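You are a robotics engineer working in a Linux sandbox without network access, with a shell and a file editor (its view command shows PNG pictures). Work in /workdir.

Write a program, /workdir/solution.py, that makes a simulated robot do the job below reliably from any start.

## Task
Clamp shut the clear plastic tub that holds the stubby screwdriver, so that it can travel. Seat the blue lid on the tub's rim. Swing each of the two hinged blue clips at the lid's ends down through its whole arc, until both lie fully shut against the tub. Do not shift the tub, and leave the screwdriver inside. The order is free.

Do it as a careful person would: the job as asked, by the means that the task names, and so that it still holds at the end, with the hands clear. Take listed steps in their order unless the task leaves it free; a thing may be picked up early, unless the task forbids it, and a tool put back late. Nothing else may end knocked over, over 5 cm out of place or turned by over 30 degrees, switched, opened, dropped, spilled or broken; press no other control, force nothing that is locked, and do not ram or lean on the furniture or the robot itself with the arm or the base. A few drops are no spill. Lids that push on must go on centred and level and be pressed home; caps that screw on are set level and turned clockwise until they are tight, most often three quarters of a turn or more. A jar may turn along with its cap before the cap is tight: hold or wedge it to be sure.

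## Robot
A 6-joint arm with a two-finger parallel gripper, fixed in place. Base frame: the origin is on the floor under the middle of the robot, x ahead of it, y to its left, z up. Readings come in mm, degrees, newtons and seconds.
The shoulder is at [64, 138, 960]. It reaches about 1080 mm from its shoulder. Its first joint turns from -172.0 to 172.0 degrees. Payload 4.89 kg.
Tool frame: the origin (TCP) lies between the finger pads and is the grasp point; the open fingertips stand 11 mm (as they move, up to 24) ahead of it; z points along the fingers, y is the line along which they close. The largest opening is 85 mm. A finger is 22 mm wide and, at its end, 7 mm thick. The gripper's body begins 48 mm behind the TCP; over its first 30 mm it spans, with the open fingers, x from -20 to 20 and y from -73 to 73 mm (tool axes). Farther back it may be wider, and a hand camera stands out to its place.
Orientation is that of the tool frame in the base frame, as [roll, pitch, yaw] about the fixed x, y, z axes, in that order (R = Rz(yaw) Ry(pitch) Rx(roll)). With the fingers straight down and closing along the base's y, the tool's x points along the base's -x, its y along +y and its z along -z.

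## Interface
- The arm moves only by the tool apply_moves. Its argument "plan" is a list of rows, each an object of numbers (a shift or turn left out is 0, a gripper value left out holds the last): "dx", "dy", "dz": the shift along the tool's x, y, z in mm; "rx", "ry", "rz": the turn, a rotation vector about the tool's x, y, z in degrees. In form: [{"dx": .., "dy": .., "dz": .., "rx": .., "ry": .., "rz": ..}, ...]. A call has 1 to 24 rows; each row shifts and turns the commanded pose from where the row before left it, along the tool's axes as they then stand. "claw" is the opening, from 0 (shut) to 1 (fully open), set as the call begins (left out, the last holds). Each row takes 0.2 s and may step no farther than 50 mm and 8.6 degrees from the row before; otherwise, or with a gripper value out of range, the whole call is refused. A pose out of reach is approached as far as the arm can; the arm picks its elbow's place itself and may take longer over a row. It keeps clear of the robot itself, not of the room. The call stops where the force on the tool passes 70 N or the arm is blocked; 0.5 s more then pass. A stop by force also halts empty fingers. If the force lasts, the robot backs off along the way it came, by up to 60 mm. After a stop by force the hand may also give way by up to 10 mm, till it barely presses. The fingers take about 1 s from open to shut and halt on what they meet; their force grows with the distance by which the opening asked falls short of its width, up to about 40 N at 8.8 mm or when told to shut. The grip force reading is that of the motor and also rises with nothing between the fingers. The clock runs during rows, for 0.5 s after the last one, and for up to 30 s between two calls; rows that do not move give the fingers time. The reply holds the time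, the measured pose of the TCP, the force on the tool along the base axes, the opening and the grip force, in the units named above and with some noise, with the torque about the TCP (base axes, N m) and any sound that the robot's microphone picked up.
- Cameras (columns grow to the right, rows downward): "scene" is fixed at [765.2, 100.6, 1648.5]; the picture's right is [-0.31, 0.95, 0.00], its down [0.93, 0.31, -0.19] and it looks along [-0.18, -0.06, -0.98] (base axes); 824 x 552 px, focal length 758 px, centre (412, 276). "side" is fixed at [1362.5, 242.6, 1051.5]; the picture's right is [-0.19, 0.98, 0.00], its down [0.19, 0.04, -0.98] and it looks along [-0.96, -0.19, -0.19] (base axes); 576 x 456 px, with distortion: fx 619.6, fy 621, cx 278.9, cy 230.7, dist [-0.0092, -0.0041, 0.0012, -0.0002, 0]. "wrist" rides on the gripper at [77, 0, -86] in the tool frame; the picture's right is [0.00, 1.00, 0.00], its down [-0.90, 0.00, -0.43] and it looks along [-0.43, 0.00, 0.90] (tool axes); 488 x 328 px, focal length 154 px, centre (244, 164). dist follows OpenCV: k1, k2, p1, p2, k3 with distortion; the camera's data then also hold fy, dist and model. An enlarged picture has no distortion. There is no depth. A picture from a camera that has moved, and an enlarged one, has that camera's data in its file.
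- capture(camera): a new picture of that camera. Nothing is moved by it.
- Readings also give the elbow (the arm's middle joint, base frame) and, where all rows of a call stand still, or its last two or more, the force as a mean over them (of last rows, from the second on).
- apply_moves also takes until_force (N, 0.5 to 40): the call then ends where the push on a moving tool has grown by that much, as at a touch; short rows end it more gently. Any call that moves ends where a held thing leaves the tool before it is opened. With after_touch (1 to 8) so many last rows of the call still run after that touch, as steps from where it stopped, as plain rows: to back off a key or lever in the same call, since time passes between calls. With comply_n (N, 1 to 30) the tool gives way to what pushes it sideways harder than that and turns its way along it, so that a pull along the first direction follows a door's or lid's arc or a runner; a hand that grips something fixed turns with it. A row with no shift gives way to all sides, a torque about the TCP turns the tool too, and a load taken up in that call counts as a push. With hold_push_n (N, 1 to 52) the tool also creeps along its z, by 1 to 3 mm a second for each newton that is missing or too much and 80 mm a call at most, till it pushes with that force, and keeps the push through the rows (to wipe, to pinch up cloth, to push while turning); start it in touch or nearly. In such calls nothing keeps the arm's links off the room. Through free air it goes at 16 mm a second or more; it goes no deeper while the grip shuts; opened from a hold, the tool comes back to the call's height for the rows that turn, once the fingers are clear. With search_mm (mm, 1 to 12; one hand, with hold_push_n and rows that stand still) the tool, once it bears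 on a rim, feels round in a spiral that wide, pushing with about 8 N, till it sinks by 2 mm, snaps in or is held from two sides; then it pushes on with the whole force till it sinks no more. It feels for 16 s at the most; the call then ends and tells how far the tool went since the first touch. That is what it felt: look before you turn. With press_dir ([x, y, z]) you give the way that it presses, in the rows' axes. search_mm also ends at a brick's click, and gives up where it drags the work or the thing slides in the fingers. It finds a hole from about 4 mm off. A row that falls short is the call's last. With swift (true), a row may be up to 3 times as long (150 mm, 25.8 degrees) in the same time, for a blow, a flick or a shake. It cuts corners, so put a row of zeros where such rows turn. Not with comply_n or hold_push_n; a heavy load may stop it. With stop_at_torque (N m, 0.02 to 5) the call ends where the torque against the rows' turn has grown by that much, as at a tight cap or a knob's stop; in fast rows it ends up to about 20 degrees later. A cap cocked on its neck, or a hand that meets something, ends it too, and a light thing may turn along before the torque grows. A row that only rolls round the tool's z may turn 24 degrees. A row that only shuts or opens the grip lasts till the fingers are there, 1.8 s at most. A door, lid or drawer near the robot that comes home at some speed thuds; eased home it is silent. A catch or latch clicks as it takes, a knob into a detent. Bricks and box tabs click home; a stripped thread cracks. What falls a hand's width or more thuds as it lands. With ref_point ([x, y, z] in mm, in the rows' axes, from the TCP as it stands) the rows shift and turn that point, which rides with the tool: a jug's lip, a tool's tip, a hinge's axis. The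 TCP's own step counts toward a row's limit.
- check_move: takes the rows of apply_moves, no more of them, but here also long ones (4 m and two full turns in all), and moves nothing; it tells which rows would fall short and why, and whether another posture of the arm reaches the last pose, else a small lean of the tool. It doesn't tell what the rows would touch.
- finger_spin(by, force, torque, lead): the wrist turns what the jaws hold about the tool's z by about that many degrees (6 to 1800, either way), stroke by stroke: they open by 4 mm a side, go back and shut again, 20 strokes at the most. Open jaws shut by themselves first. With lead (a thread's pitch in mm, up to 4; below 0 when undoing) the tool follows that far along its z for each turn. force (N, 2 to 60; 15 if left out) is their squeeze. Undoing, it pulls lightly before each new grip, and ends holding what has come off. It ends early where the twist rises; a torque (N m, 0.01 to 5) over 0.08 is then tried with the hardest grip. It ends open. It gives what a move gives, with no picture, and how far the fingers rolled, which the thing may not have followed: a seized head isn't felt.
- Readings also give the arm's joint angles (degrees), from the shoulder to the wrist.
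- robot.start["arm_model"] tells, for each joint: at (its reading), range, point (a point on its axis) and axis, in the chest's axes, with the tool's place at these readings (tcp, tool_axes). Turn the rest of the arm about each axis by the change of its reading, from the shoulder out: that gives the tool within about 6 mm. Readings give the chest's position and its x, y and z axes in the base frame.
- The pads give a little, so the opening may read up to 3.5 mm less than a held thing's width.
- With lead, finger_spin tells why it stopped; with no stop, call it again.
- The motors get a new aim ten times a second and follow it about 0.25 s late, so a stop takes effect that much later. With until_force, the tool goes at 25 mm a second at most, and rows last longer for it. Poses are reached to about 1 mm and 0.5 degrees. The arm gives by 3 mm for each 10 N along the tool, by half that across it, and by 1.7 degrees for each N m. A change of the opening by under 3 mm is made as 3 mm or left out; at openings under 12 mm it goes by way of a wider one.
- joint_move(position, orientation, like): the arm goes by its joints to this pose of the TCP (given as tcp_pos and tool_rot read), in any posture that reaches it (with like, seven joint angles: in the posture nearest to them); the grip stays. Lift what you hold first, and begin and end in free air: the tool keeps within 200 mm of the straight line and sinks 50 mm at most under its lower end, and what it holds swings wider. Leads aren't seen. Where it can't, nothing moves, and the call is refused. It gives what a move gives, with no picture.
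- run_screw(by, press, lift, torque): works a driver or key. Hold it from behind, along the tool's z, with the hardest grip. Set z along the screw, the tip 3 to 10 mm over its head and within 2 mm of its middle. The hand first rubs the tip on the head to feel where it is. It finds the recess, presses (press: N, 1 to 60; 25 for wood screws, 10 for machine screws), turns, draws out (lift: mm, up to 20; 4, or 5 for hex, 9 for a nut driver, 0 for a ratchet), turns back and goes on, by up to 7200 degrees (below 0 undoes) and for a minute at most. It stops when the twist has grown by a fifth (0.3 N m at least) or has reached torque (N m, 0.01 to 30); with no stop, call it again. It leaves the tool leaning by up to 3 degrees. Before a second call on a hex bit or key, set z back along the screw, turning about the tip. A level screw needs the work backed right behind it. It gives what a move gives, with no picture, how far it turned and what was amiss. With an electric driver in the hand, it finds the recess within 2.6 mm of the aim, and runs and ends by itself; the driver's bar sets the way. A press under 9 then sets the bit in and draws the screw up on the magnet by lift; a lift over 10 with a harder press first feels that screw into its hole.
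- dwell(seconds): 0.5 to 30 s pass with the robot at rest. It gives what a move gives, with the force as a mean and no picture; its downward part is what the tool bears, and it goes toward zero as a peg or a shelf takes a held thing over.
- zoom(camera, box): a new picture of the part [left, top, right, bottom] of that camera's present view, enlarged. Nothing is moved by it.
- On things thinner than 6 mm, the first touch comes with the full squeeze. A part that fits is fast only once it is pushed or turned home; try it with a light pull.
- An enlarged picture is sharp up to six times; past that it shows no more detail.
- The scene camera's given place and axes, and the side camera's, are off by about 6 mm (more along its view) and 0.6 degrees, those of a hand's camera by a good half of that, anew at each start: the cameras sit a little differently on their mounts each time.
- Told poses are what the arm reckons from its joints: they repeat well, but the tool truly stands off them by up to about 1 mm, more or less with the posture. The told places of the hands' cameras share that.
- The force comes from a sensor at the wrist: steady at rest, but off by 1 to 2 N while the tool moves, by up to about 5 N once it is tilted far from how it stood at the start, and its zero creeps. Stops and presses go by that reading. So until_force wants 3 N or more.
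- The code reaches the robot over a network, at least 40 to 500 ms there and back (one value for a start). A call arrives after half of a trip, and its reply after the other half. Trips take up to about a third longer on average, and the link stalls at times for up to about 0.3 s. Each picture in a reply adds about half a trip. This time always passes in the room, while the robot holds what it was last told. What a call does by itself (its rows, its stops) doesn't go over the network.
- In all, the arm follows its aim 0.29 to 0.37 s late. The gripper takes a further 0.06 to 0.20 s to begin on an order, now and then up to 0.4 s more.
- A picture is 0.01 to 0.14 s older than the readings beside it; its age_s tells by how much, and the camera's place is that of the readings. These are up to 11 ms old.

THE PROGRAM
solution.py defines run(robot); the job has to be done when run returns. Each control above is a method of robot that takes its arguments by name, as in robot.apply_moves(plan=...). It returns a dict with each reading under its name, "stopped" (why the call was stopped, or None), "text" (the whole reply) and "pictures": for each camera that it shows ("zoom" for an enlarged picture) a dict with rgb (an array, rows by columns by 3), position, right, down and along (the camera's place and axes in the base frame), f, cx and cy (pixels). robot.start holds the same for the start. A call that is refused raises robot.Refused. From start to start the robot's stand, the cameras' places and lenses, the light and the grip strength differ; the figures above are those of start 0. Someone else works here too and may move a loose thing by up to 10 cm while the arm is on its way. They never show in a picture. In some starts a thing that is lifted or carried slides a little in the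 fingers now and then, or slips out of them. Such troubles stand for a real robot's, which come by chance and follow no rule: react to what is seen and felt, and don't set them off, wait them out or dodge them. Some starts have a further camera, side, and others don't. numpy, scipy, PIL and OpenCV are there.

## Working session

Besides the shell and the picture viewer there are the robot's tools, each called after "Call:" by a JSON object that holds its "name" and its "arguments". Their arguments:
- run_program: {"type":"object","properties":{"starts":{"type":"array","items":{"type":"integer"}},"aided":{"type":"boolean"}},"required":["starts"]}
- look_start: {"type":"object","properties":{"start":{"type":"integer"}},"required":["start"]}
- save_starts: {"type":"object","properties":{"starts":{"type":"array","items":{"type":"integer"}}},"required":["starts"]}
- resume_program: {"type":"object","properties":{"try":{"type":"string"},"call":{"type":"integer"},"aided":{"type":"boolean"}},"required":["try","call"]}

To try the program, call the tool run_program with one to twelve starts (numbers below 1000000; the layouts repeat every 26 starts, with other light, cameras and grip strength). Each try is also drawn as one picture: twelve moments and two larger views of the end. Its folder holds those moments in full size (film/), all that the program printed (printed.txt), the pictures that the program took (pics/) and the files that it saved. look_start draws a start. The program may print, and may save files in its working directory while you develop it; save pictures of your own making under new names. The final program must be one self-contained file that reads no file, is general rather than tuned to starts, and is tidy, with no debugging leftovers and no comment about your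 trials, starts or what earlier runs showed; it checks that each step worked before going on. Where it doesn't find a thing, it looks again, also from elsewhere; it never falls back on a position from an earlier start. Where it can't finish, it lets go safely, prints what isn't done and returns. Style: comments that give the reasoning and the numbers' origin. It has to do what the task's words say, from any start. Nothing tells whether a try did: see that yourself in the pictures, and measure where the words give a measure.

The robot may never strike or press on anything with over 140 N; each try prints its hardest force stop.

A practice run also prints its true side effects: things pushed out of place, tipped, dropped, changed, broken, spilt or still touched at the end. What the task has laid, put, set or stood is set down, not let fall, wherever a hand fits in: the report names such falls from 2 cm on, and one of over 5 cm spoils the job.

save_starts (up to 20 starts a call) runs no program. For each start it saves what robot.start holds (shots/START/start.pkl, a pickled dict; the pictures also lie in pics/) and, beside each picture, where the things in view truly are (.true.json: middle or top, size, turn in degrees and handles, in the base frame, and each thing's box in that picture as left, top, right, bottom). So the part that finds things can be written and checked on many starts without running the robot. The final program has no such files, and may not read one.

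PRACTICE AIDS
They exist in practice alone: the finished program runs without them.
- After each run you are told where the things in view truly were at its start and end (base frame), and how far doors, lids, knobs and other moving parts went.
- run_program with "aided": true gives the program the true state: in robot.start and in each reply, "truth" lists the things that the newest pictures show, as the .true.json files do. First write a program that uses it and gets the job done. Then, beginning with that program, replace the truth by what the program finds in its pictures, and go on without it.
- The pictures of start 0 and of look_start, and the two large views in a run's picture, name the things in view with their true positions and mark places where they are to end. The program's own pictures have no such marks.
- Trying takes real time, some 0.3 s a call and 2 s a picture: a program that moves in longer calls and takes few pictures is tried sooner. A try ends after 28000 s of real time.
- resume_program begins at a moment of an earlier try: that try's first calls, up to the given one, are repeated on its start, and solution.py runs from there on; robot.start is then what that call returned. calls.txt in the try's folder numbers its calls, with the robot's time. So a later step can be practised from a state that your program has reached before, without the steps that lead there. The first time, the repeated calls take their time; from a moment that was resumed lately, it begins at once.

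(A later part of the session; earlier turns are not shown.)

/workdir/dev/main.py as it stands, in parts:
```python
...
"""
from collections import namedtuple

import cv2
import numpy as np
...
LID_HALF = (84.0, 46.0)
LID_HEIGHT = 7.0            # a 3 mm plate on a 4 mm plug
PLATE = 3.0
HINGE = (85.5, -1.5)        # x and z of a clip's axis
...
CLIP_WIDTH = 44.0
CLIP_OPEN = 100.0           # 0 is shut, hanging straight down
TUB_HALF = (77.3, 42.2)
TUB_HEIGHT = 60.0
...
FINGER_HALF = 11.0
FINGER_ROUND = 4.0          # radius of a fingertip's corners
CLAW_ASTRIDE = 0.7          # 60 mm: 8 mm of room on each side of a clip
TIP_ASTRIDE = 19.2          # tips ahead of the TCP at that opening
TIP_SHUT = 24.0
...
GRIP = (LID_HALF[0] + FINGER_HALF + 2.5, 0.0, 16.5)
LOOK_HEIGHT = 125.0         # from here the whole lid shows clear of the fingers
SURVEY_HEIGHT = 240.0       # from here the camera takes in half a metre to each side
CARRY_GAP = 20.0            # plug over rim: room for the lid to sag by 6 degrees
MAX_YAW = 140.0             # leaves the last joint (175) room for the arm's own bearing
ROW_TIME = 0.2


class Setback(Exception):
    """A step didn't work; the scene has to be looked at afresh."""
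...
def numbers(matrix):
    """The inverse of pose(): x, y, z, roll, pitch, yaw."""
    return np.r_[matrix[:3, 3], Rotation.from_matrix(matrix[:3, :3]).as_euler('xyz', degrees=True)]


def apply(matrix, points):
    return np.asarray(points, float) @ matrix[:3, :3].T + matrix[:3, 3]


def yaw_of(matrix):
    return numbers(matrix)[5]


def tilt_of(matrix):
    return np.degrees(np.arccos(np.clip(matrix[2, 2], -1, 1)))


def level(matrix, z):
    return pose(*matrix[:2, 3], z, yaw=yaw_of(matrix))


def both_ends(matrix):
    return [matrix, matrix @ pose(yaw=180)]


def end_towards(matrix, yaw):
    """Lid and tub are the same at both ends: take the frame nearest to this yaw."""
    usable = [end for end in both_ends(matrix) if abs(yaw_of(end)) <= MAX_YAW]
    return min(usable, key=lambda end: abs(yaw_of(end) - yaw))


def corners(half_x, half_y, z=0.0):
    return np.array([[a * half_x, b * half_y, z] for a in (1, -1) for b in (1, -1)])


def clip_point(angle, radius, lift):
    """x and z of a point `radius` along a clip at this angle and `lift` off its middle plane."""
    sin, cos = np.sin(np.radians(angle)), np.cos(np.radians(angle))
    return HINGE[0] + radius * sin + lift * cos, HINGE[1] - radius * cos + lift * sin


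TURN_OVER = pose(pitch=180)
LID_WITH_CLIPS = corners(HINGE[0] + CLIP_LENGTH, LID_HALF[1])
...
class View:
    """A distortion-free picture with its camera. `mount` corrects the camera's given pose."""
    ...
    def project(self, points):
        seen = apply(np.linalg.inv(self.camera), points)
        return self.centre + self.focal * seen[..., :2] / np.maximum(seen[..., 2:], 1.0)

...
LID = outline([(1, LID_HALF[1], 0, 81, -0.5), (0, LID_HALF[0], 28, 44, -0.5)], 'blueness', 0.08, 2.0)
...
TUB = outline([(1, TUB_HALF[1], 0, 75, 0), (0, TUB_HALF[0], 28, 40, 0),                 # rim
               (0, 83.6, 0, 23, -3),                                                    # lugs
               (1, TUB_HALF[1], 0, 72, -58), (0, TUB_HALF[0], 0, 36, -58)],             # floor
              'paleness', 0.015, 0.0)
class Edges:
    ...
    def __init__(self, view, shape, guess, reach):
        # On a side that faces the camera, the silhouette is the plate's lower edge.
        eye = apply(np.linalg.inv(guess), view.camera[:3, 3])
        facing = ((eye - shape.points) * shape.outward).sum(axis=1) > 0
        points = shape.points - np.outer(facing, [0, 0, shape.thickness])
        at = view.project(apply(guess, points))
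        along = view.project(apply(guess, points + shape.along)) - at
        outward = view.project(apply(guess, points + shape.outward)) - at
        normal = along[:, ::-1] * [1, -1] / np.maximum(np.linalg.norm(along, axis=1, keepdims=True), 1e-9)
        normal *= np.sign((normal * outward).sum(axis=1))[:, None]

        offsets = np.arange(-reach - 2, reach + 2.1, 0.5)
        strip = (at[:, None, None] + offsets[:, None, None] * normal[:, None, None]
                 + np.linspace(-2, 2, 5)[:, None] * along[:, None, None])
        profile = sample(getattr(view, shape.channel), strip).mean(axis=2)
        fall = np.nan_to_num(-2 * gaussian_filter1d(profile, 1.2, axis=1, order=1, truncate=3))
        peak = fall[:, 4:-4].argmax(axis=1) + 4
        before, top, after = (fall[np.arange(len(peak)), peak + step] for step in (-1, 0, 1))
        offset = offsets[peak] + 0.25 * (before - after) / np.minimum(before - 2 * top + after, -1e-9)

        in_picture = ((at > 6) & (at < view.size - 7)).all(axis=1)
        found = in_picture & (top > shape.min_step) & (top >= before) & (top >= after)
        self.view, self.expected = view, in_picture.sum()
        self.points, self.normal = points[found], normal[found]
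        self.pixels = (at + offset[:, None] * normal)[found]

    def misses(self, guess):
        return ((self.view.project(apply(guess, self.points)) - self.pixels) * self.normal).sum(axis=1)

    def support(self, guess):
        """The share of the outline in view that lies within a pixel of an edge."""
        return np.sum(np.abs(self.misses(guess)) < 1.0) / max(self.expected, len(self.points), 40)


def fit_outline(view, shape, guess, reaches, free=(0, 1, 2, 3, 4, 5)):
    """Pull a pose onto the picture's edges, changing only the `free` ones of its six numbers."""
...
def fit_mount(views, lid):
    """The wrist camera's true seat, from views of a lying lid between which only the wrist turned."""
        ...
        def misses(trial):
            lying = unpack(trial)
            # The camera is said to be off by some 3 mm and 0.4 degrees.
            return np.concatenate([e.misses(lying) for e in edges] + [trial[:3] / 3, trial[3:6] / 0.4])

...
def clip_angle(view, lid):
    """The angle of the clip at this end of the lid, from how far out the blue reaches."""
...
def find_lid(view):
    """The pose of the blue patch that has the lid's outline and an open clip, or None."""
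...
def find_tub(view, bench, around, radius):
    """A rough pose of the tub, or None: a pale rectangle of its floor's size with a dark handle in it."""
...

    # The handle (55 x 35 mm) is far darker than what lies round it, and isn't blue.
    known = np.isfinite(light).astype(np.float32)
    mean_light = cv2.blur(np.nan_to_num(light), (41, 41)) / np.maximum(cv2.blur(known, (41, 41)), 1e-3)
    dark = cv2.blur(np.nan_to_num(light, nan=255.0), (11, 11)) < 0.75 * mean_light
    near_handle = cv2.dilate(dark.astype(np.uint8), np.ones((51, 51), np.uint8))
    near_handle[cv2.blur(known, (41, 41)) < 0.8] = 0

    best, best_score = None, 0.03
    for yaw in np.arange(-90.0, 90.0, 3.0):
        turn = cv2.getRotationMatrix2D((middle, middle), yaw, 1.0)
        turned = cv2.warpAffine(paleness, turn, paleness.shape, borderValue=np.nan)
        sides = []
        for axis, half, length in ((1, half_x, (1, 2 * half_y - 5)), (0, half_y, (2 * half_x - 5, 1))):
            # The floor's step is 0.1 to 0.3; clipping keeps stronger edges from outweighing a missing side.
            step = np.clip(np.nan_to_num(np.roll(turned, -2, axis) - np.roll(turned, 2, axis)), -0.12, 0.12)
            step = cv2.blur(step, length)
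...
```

```bash
cd /workdir; python3 - <<'E'
s=open('dev/main.py').read()
s=s.replace('''        self.view, self.expected = view, in_picture.sum()
''','''        at_end = shape.outward[:, 0] != 0
        self.view, self.at_end = view, at_end[found]
        self.expected = np.sum(in_picture & at_end), np.sum(in_picture & ~at_end)
''')
s=s.replace('''        """The share of the outline in view that lies within a pixel of an edge."""
        return np.sum(np.abs(self.misses(guess)) < 1.0) / max(self.expected, len(self.points), 40)
''','''        """The share of the ends in view, or of the sides if less, that lies within a pixel of an edge."""
        hits = np.abs(self.misses(guess)) < 1.0
        return min(np.sum(hits & self.at_end) / max(self.expected[0], 8),
                   np.sum(hits & ~self.at_end) / max(self.expected[1], 30))
''')
s=s.replace("best, best_score = None, 0.03","best, best_score = None, 0.05")
s=s.replace("from collections import namedtuple\n","from collections import namedtuple\nfrom itertools import chain\n")
s+='''

# ---------------------------------------------------------------- motion

class Hand:
    """Moves the hand to poses given in the base frame."""

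    def __init__(self, robot):
        self.robot = robot
        self.reading = robot.start
        self.aim = self.pose

    @property
    def pose(self):
        return pose(*self.reading['tcp_pos'], *self.reading['tool_rot']) @ TURN_OVER

    @property
    def holds_clip(self):
        # The pads give, so the opening may read up to 3.5 mm short.
        return abs(self.reading['gripper_width'] - CLIP_WIDTH) < 4 and self.reading['grasp_force'] > 10

    def heard(self, sound):
        return sound in self.reading['text'].partition('heard')[2]

    def follow(self, poses, **options):
        """One row for each pose. True if a touch that was watched for ended the move."""
        rows, previous = [], self.aim
        for goal in poses:
            step = TURN_OVER @ np.linalg.inv(previous) @ goal @ TURN_OVER
            turn = Rotation.from_matrix(step[:3, :3]).as_rotvec(degrees=True)
            rows.append(dict(zip(('dx', 'dy', 'dz', 'rx', 'ry', 'rz'), map(float, np.r_[step[:3, 3], turn]))))
            previous = goal
        self.reading = self.robot.apply_moves(plan=rows, **options)
        stopped = self.reading['stopped']
        error = np.linalg.inv(previous) @ self.pose
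        if stopped or np.linalg.norm(error[:3, 3]) > 6:
            self.aim = self.pose
            if stopped and 'until_force' in options:
                return True
            raise Setback(stopped or 'the arm fell short of its goal')
        # Each move ends with a fresh scatter of about 0.4 mm. Trusting a reading only
        # in part averages that out instead of adding it to the next move.
        self.aim = previous @ pose(*0.4 * numbers(error))
        return False

    def move(self, goal, speed=180.0, **options):
        """A straight move, eased in and out unless it is feeling for a touch.

        Going by roll, pitch and yaw keeps the wrist from turning through its limit.
        """
        start, end = numbers(self.aim), numbers(goal)
        rows = max(np.linalg.norm((end - start)[:3]) / (speed * ROW_TIME),
                   np.linalg.norm((end - start)[3:]) / 8.0, 1.0)
        eased = 'until_force' not in options
        if eased:
            rows *= 1.5         # the peak of the eased speed over its mean
        calls = int(np.ceil(rows / 24))
        shares = np.linspace(0, 1, int(np.ceil(rows / calls)) + 1)[1:]
        if eased:
            shares = shares ** 2 * (3 - 2 * shares)
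        for call in range(calls):
            if self.follow([pose(*start + (end - start) * (call + share) / calls) for share in shares], **options):
                return True
        return False

    def set_claw(self, opening):
        self.follow([self.aim], claw=opening)

    def rise_to(self, z):
        if self.aim[2, 3] < z - 5:
            self.move(pose(z=z - self.aim[2, 3]) @ self.aim)


# ---------------------------------------------------------------- the job

class Job:
    def __init__(self, robot):
        self.robot = robot
        self.hand = Hand(robot)
        self.home = self.hand.pose
        self.overview = View(robot.start['pictures']['scene'])
        self.wrist = View(robot.start['pictures']['wrist'])
        self.camera_in_hand = np.linalg.inv(self.home) @ self.wrist.given
        self.mount = np.eye(4)
        self.bench = None           # its height, known once the camera is calibrated
        self.bench_felt = False
        self.tub = None
        self.lid_rest = None        # where the lid last lay flat on the bench
        self.grip = None            # the lid in the hand's frame while it is held
        self.failed_clip = None     # where a grasp last failed
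        self.to_do = ['seat the lid', 'shut the first clip', 'shut the second clip']

    # -- looking

    def scene_view(self):
        # An enlarged picture has no distortion, even one of the whole view.
        box = [0, 0, *map(int, self.overview.size)]
        return View(self.robot.zoom(camera='scene', box=box)['pictures']['zoom'])

    def wrist_view(self, points=None, margin=25):
        """A wrist picture, enlarged round these points with a margin in pixels."""
        low, high = np.zeros(2), self.wrist.size
        if points is not None:
            self.wrist.given, self.wrist.mount = self.hand.pose @ self.camera_in_hand, self.mount
            pixels = self.wrist.project(points)
            # Keep the picture's shape, sliding the box inside it.
            share = np.clip(((np.ptp(pixels.clip(low, high), axis=0) + 2 * margin) / high).max(), 0.25, 1.0)
            middle = (pixels.clip(low, high).min(axis=0) + pixels.clip(low, high).max(axis=0)) / 2
            low = np.clip(middle - share * high / 2, 0, (1 - share) * high)
            high = low + share * high
        box = [int(value) for value in np.r_[low, high]]
        return View(self.robot.zoom(camera='wrist', box=box)['pictures']['zoom'], self.mount)

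    def wide_views(self):
        """Ever new views of the bench, for as long as the caller finds nothing in them."""
        height = self.home[2, 3] if self.bench is None else self.bench + SURVEY_HEIGHT
        yield self.scene_view()
        self.hand.rise_to(height)
        yield self.wrist_view()
        # A fan in front of the robot at two thirds of its reach; this also clears the scene camera's view.
        for bearing in (10, 40, -20):
            self.hand.move(pose(yaw=bearing) @ pose(680, 0, height), claw=1.0)
            yield self.scene_view()
            yield self.wrist_view()

    def look_at_lid(self, rough, yaw):
        """A close view from straight above the lid's middle, and the lid's pose in it (or None)."""
        self.hand.move(pose(*rough[:3, 3] + [0, 0, LOOK_HEIGHT], yaw=yaw), claw=1.0)
        view = self.wrist_view(apply(rough, LID_WITH_CLIPS), margin=15)
        return view, find_lid(view)

    def locate_lid(self, yaw):
        for wide in self.wide_views():
            rough = find_lid(wide)
            if rough is None or not within_reach(rough):
                continue
            # The far view's depth is uncertain and the lid may be moved meanwhile: look again on the way down.
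            self.hand.move(pose(*rough[:3, 3] + [0, 0, SURVEY_HEIGHT], yaw=yaw), claw=1.0)
            rough = find_lid(self.wrist_view(rough[:3, 3] + corners(200, 200), margin=0))
            if rough is not None:
                view, lid = self.look_at_lid(rough, yaw)
                if lid is not None:
                    return view, lid
        raise Setback('the lid is nowhere to be seen')

    def calibrate(self):
        """Turn the wrist above the lid. Whatever seems to turn along is the camera's own error."""
        view, lid = self.locate_lid(yaw=90)
        views, over = [view], self.hand.aim[:3, 3]
        for yaw in (0, -90):
            self.hand.move(pose(*over, yaw=yaw))
            views.append(self.wrist_view(apply(lid, LID_WITH_CLIPS), margin=15))
        mount, fit = fit_mount(views, lid)
        if fit.support < 0.85:
            raise Setback('the views of the lid disagree')
        self.mount, self.bench = mount, fit.pose[2, 3] - LID_HEIGHT
        return fit.pose

    def locate_tub(self, lid):
        sightings = (find_tub(view, self.bench, lid[:2, 3], 450)
                     for view in chain([self.overview], self.wide_views()))
        for rough in chain([self.tub], sightings):
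            for _ in range(3):
                if rough is None or not within_reach(rough):
                    break
                # With the camera over the tub's inside, the whole rim stands out against the bench.
                towards_lid = (lid - rough)[:2, 3]
                rough = end_towards(rough, np.degrees(np.arctan2(towards_lid[1], towards_lid[0])))
                self.hand.move(rough @ pose(52, 0, 105), claw=1.0)
                view = self.wrist_view(apply(rough, corners(*TUB_HALF)))
                found = find_tub(view, self.bench, rough[:2, 3], 40)
                if found is not None and np.linalg.norm((found - rough)[:2, 3]) < 25:
                    fit = fit_outline(view, TUB, found, (6, 4, 3, 3), free=(0, 1, 5))
                    if fit.support > 0.6:
                        return fit.pose
                # It may have been moved since it was sighted.
                rough = find_tub(self.wrist_view(), self.bench, rough[:2, 3], 120)
        raise Setback('the tub is nowhere to be seen')

    def track_lid(self, expected, reach):
        """The lid's pose from the end of it that shows while the hand is at a clip."""
        view = self.wrist_view(apply(expected, corners(*LID_HALF)), margin=12)
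        fit = fit_outline(view, LID, expected, (reach, reach / 2, 4, 3))
        if fit.support < 0.7:
            raise Setback('the lid is not where it was expected')
        return fit.pose

    def lies_on_bench(self, lid):
        return tilt_of(lid) < 2 and abs(lid[2, 3] - self.bench - LID_HEIGHT) < 3

    def is_seated(self, lid):
        """A plug that has caught on the rim holds some corner 4 mm high; allow half of that."""
        heights = apply(lid, corners(*TUB_HALF))[:, 2] - (self.bench + TUB_HEIGHT + PLATE)
        return heights.max() < 2.0 and heights.min() > -3.0

    # -- taking the lid

    def choose_clip(self, lid):
        """The end of the lid where the fingers have room, by choice the one away from the tub."""
        def merit(end):
            tips = apply(end @ pose(*GRIP), corners(FINGER_HALF, 37, -TIP_ASTRIDE))
            in_tub = apply(np.linalg.inv(self.tub), tips)
            beside_tub = (np.abs(in_tub[:, :2]) - TUB_HALF).max(axis=1)
            room = min(tips[:, 2].min() - self.bench, np.maximum(in_tub[:, 2], beside_tub - 6).min())
            failed = self.failed_clip is not None and np.linalg.norm(tips.mean(axis=0) - self.failed_clip) < 40
            return not failed, min(room, 0.0), beside_tub.min()

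        return max((end for end in both_ends(lid) if abs(yaw_of(end)) <= MAX_YAW), key=merit)

    def feel_bench(self, lid):
        """Turning the wrist can't show the camera's error in height; a touch on the bench does."""
        if not self.hand.move(lid @ pose(*GRIP) @ pose(z=-25), speed=10, until_force=4):
            raise Setback('no bench under the lid')
        self.hand.move(pose(z=5) @ self.hand.aim)
        lid = self.track_lid(lid, reach=8)      # so the fingers were on the bench, not on the lid
        error = self.hand.pose[2, 3] - 5 - TIP_ASTRIDE - self.bench
        shift = pose(z=error)
        given = self.hand.pose @ self.camera_in_hand
        self.mount = np.linalg.inv(given) @ shift @ given @ self.mount
        self.bench, self.bench_felt, self.tub = self.bench + error, True, shift @ self.tub
        return shift @ lid

    def pick_lid(self, lid):
        lid = self.choose_clip(lid)
        over = lid @ pose(*GRIP) @ pose(z=35)
        self.hand.move(pose(z=max(self.bench + LOOK_HEIGHT - over[2, 3], 20)) @ over, claw=CLAW_ASTRIDE)
        self.failed_clip = apply(lid, [GRIP[0], 0, 0])
        if self.hand.move(over, speed=25, until_force=6):
            raise Setback('something is in the way above the clip')
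        lid = self.track_lid(lid, reach=16)
        if not self.bench_felt:
            lid = self.feel_bench(lid)
        if self.lies_on_bench(lid):
            lid = self.lid_rest = level(lid, self.bench + LID_HEIGHT)
        self.hand.move(lid @ pose(*GRIP), speed=15, until_force=4)
        self.hand.set_claw(0.0)
        if not self.hand.holds_clip:
            raise Setback('the fingers missed the clip')
        lid = self.track_lid(lid, reach=16)
        self.grip, self.failed_clip = np.linalg.inv(self.hand.pose) @ lid, None
        return lid

    # -- carrying it

    def held_lid(self):
        """Measure the lid in the hand: it sags on its hinge and may slide in the fingers."""
        if not self.hand.holds_clip:
            raise Setback('the lid slipped out of the fingers')
        lid = self.track_lid(self.hand.pose @ self.grip, reach=24)
        self.grip = np.linalg.inv(self.hand.pose) @ lid
        return lid

    def carry(self, goal, speed=100.0, **options):
        self.hand.move(goal @ np.linalg.inv(self.grip), speed, **options)
        return self.held_lid()

    @property
    def carry_height(self):
        return self.bench + TUB_HEIGHT + CARRY_GAP + LID_HEIGHT

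    def seat_lid(self, lid):
        highest = apply(lid, LID_WITH_CLIPS)[:, 2].max()
        lid = self.carry(level(lid, max(self.carry_height, highest + 10)), speed=70)
        seat = end_towards(self.tub, yaw_of(lid)) @ pose(z=PLATE)
        self.carry(level(seat, self.carry_height))

        # The far end leads by 1 degree (3 mm), so that it is surely down when the held end is.
        far_end_first = pose(x=TUB_HALF[0]) @ pose(pitch=-1) @ pose(x=-TUB_HALF[0])
        # A miss is mostly the arm's scatter; after that, try round the spot by the plug's play.
        for nudge in ((0, 0), (0, 0), (0.8, 0), (-0.8, 0), (0, 0.8), (0, -0.8)):
            goal = seat @ pose(*nudge) @ far_end_first
            self.carry(pose(z=15) @ goal, speed=40)
            self.carry(pose(z=10) @ goal, speed=40)
            if self.is_seated(self.carry(pose(z=-1.5) @ goal, speed=6, until_force=3)):
                self.let_go()
                return seat
            if tilt_of(self.grip) > 15:
                break
        raise Setback('the plug does not go into the tub')

    def let_go(self):
        self.hand.set_claw(CLAW_ASTRIDE)
        self.grip = None
        self.hand.rise_to(self.bench + LOOK_HEIGHT + 30)

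    def back_off(self):
        """Leave the hand empty and clear of everything, setting the lid back on the bench if it is held."""
        if self.grip is not None and self.hand.holds_clip:
            lid, to_hand = self.hand.pose @ self.grip, np.linalg.inv(self.grip)
            rest = end_towards(self.lid_rest, yaw_of(lid))
            self.hand.move(level(lid, max(self.carry_height, lid[2, 3])) @ to_hand, speed=70)
            self.hand.move(level(rest, self.carry_height) @ to_hand, speed=100)
            self.hand.move(pose(z=-3) @ rest @ to_hand, speed=15, until_force=4)
        if self.bench is not None:
            self.let_go()

    # -- clamping

    def press_home(self, lid):
        """Press the lid's middle with shut fingers, which also shows that it doesn't rock or sink."""
        on_lid = lid @ pose(z=TIP_SHUT, yaw=yaw_of(self.hand.aim) - yaw_of(lid))
        self.hand.move(pose(z=12) @ on_lid, speed=100, claw=0.0)
        touched = self.hand.move(pose(z=-10) @ on_lid, speed=8, until_force=12)
        if not touched or abs(self.hand.pose[2, 3] - on_lid[2, 3]) > 3:
            raise Setback('the lid does not feel seated')
        self.hand.move(pose(z=25) @ on_lid)

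    def swing_clip(self, lid, facing, last_angle):
        """Walk a corner of the shut fingertips round the hinge, 14 mm from it.

        The clip leaves its detent at about 4 N, straight down, then swings freely and
        springs shut from 25 degrees, so the loose tub is hardly pushed sideways.
        """
        def hand_at(angle):
            x, z = clip_point(angle, 14.0, 1.0 + FINGER_ROUND)
            return lid @ pose(x + FINGER_HALF - FINGER_ROUND, 0, z + TIP_SHUT - FINGER_ROUND) @ facing

        start = hand_at(CLIP_OPEN + 15)
        self.hand.move(pose(z=20) @ start, claw=0.0)
        self.hand.move(start, speed=50)
        self.hand.follow([hand_at(angle) for angle in np.linspace(CLIP_OPEN + 10, last_angle, 20)], until_force=15)
        away = pose(*8 * lid[:3, 0]) @ self.hand.aim
        self.hand.move(away, speed=40)
        self.hand.move(pose(z=45) @ away)

    def inspect_end(self, lid, facing):
        """Look from just outside the hinge, where any gap of the clip shows. Returns the lid and the angle."""
        camera = lid @ pose(HINGE[0] + 15) @ facing
        self.hand.move(camera @ pose(-self.camera_in_hand[0, 3], 0, 70), claw=1.0)
        view = self.wrist_view(apply(lid @ pose(LID_HALF[0] - 15), corners(40, LID_HALF[1])), margin=10)
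        fit = fit_outline(view, LID, lid, (12, 6, 3), free=(0, 1, 5))
        if fit.support < 0.7:
            raise Setback('the lid is no longer where it was seated')
        return fit.pose, clip_angle(view, fit.pose)

    def shut_clip(self, lid):
        """Shut the clip at this end of the lid, with the wrist turned as it already is."""
        facing = pose(yaw=0 if lid[:3, 0] @ self.hand.aim[:3, 0] > 0 else 180)
        for last_angle in (12, 5, 0):
            self.swing_clip(lid, facing, last_angle)
            lid, angle = self.inspect_end(lid, facing)
            if angle < 8:       # the picture gives the angle to about 3 degrees
                return lid
        raise Setback(f'a clip stays open by {angle:.0f} degrees')

    # -- all of it

    def attempt(self):
        lid = self.calibrate() if self.bench is None else self.locate_lid(yaw_of(self.hand.aim))[1]
        if not self.is_seated(lid):
            # A lid that lies on the tub or leans on it hides the rim; then the last measurement has to do.
            if self.tub is None or self.lies_on_bench(lid):
                self.tub = self.locate_tub(lid)
            seat = self.seat_lid(self.pick_lid(lid))
            lid = self.look_at_lid(seat, yaw_of(seat))[1]
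            if lid is None or not self.is_seated(lid):
                raise Setback('the lid did not stay seated')
        lid = level(end_towards(lid, yaw_of(self.hand.aim)), self.bench + TUB_HEIGHT + PLATE)
        self.press_home(lid)
        self.to_do = self.to_do[-2:]
        lid = self.shut_clip(lid)
        self.to_do = self.to_do[-1:]
        lid = self.shut_clip(lid @ pose(yaw=180))

        view, lid = self.look_at_lid(lid, yaw_of(self.hand.aim))
        self.to_do = []


def within_reach(thing):
    return np.linalg.norm(thing[:3, 3] - SHOULDER) < 980


def run(robot):
    job = Job(robot)
    for _ in range(8):
        try:
            job.attempt()
            print('The lid is seated and both clips are shut.')
            return
        except (Setback, robot.Refused) as trouble:
            print(f'Setback: {trouble}')
        for _ in range(2):      # a second go, should the lid be lost while it is being set down
            try:
                job.back_off()
                break
            except (Setback, robot.Refused) as trouble:
                print(f'While backing off: {trouble}')
    print('Not done:', ', '.join(job.to_do))
'''
s=s.replace("ROW_TIME = 0.2\n","SHOULDER = (64.0, 138.0, 960.0)\nROW_TIME = 0.2\n").replace("CARRY_GAP = 20.0            # plug over rim: room for the lid to sag by 6 degrees","CARRY_GAP = 24.0            # plug over rim: room for the lid to sag by 7 degrees more")
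s=s.replace('''        lid = self.shut_clip(lid @ pose(yaw=180))

        view, lid = self.look_at_lid(lid, yaw_of(self.hand.aim))
        self.to_do = []''','''        self.shut_clip(lid @ pose(yaw=180))
        self.to_do = []
        self.hand.rise_to(self.bench + SURVEY_HEIGHT)''')
open('dev/main.py','w').write(s)
E
cat > dev/dbg.py <<'E'


# ---- development trace
def _trace():
    import sys
    np.set_printoptions(precision=1, suppress=True, linewidth=200)
    out = open('trace.txt', 'w')
    def log(*a): print(*a, file=out, flush=True)
    def fmt(x):
        if isinstance(x, np.ndarray) and x.shape == (4, 4): return str(numbers(x))
        if isinstance(x, tuple): return ' '.join(fmt(y) for y in x)
        if isinstance(x, View): return 'view'
        if isinstance(x, float): return f'{x:.2f}'
        return str(x)
    def wrap(owner, name):
        f = owner[name] if isinstance(owner, dict) else getattr(owner, name)
        def g(*a, **k):
            try: r = f(*a, **k)
            except Setback as e:
                log(name, 'SETBACK', e); raise
            if name == 'follow':
                d = a[0].reading
                log('   move', d['time_s'], numbers(a[0].pose), 'F', d['ft_force'], d['gripper_width'], (d['stopped'] or '')[:60], [l for l in d['text'].split('\n') if 'heard' in l] or '')
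            else: log(name, fmt(r))
            return r
        if isinstance(owner, dict): owner[name] = g
        else: setattr(owner, name, g)
    for n in ('fit_outline', 'fit_mount', 'find_tub', 'clip_angle'): wrap(globals(), n)
    for n in ('locate_tub', 'feel_bench', 'pick_lid', 'is_seated', 'seat_lid', 'attempt'): wrap(Job, n)
    wrap(Hand, 'follow')
_trace()
E
cat dev/main.py dev/dbg.py > solution.py; python3 -c "import solution"; rm -f trace.txt
```

```text
(no output)
```

Call:
{"name": "run_program", "arguments": {"starts": [2]}}

```text
start 2: the program ran to its end; ended at 88 s after 52 calls; force stops 0; side effects: none; picture: runs/012_start2/film.png
truly, at the start (base frame, mm): spares tub middle [770.0, 300.0, 790.0], turned -90.0 degrees; right lid clip middle [740.0, -45.0, 767.0], turned to 99.9 degrees (shut 0.0, open 100.0); left lid clip middle [740.0, 145.0, 767.0], turned to 99.9 degrees (shut 0.0, open 100.0); third propeller nut middle [928.0, -56.0, 869.0], turned -90.0 degrees; tub lid middle [740.0, 50.0, 763.0], turned -90.0 degrees; third motor middle [928.0, -56.0, 834.0], turned to 0.0 degrees (shut 0.0, open 360.0)
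truly, at the end (base frame, mm): spares tub middle [770.0, 300.0, 790.0], turned -90.0 degrees; right lid clip middle [771.0, 215.0, 812.0], turned to 0.1 degrees (shut 0.0, open 100.0); left lid clip middle [770.0, 385.0, 812.0], turned to 0.2 degrees (shut 0.0, open 100.0); tub lid middle [770.0, 300.0, 819.0], turned -90.0 degrees; stubby screwdriver middle [770.0, 300.0, 778.0], turned -90.0 degrees; usb supply plug middle [980.0, 260.0, 783.0], turned -90.0 degrees; cell checker middle [1025.0, 375.0, 770.0], turned -78.0 degrees; servo tester mains plug middle [1035.0, 510.0, 785.0], turned -90.0 degrees; servo tester mains cord middle [994.0, 549.0, 770.0]; fireproof charging mat middle [1125.0, 395.0, 762.0], turned -90.0 degrees; third propeller nut middle [928.0, -56.0, 869.0], turned -90.0 degrees; third motor middle [928.0, -56.0, 834.0], turned to 0.0 degrees (shut 0.0, open 360.0)
truly, parts that move: right lid clip turns from 0 (shut) to 100 (open) degrees: 99.9 at the start, 0.1 to 100 on the way, 0.1 at the end; left lid clip turns from 0 (shut) to 100 (open) degrees: 99.9 at the start, 0.2 to 100 on the way, 0.2 at the end; third motor turns from 0 (shut) to 360 (open) degrees: 0 at the start, 0 to 0 on the way, 0 at the end; notebook cover turns from 0 (shut) to 180 (open) degrees: -0 at the start, -0 to -0 on the way, -0 at the end; fourth motor turns from 0 (shut) to 360 (open) degrees: 0 at the start, 0 to 0 on the way, 0 at the end; top drawer unit drawer slides from 0 (shut) to 455 (open) mm: 0 at the start, 0 to 0 on the way, 0 at the end; servo tester knob turns from 0 (shut) to 180 (open) degrees: 90 at the start, 90 to 90 on the way, 90 at the end
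The lid is seated and both clips are shut.
```

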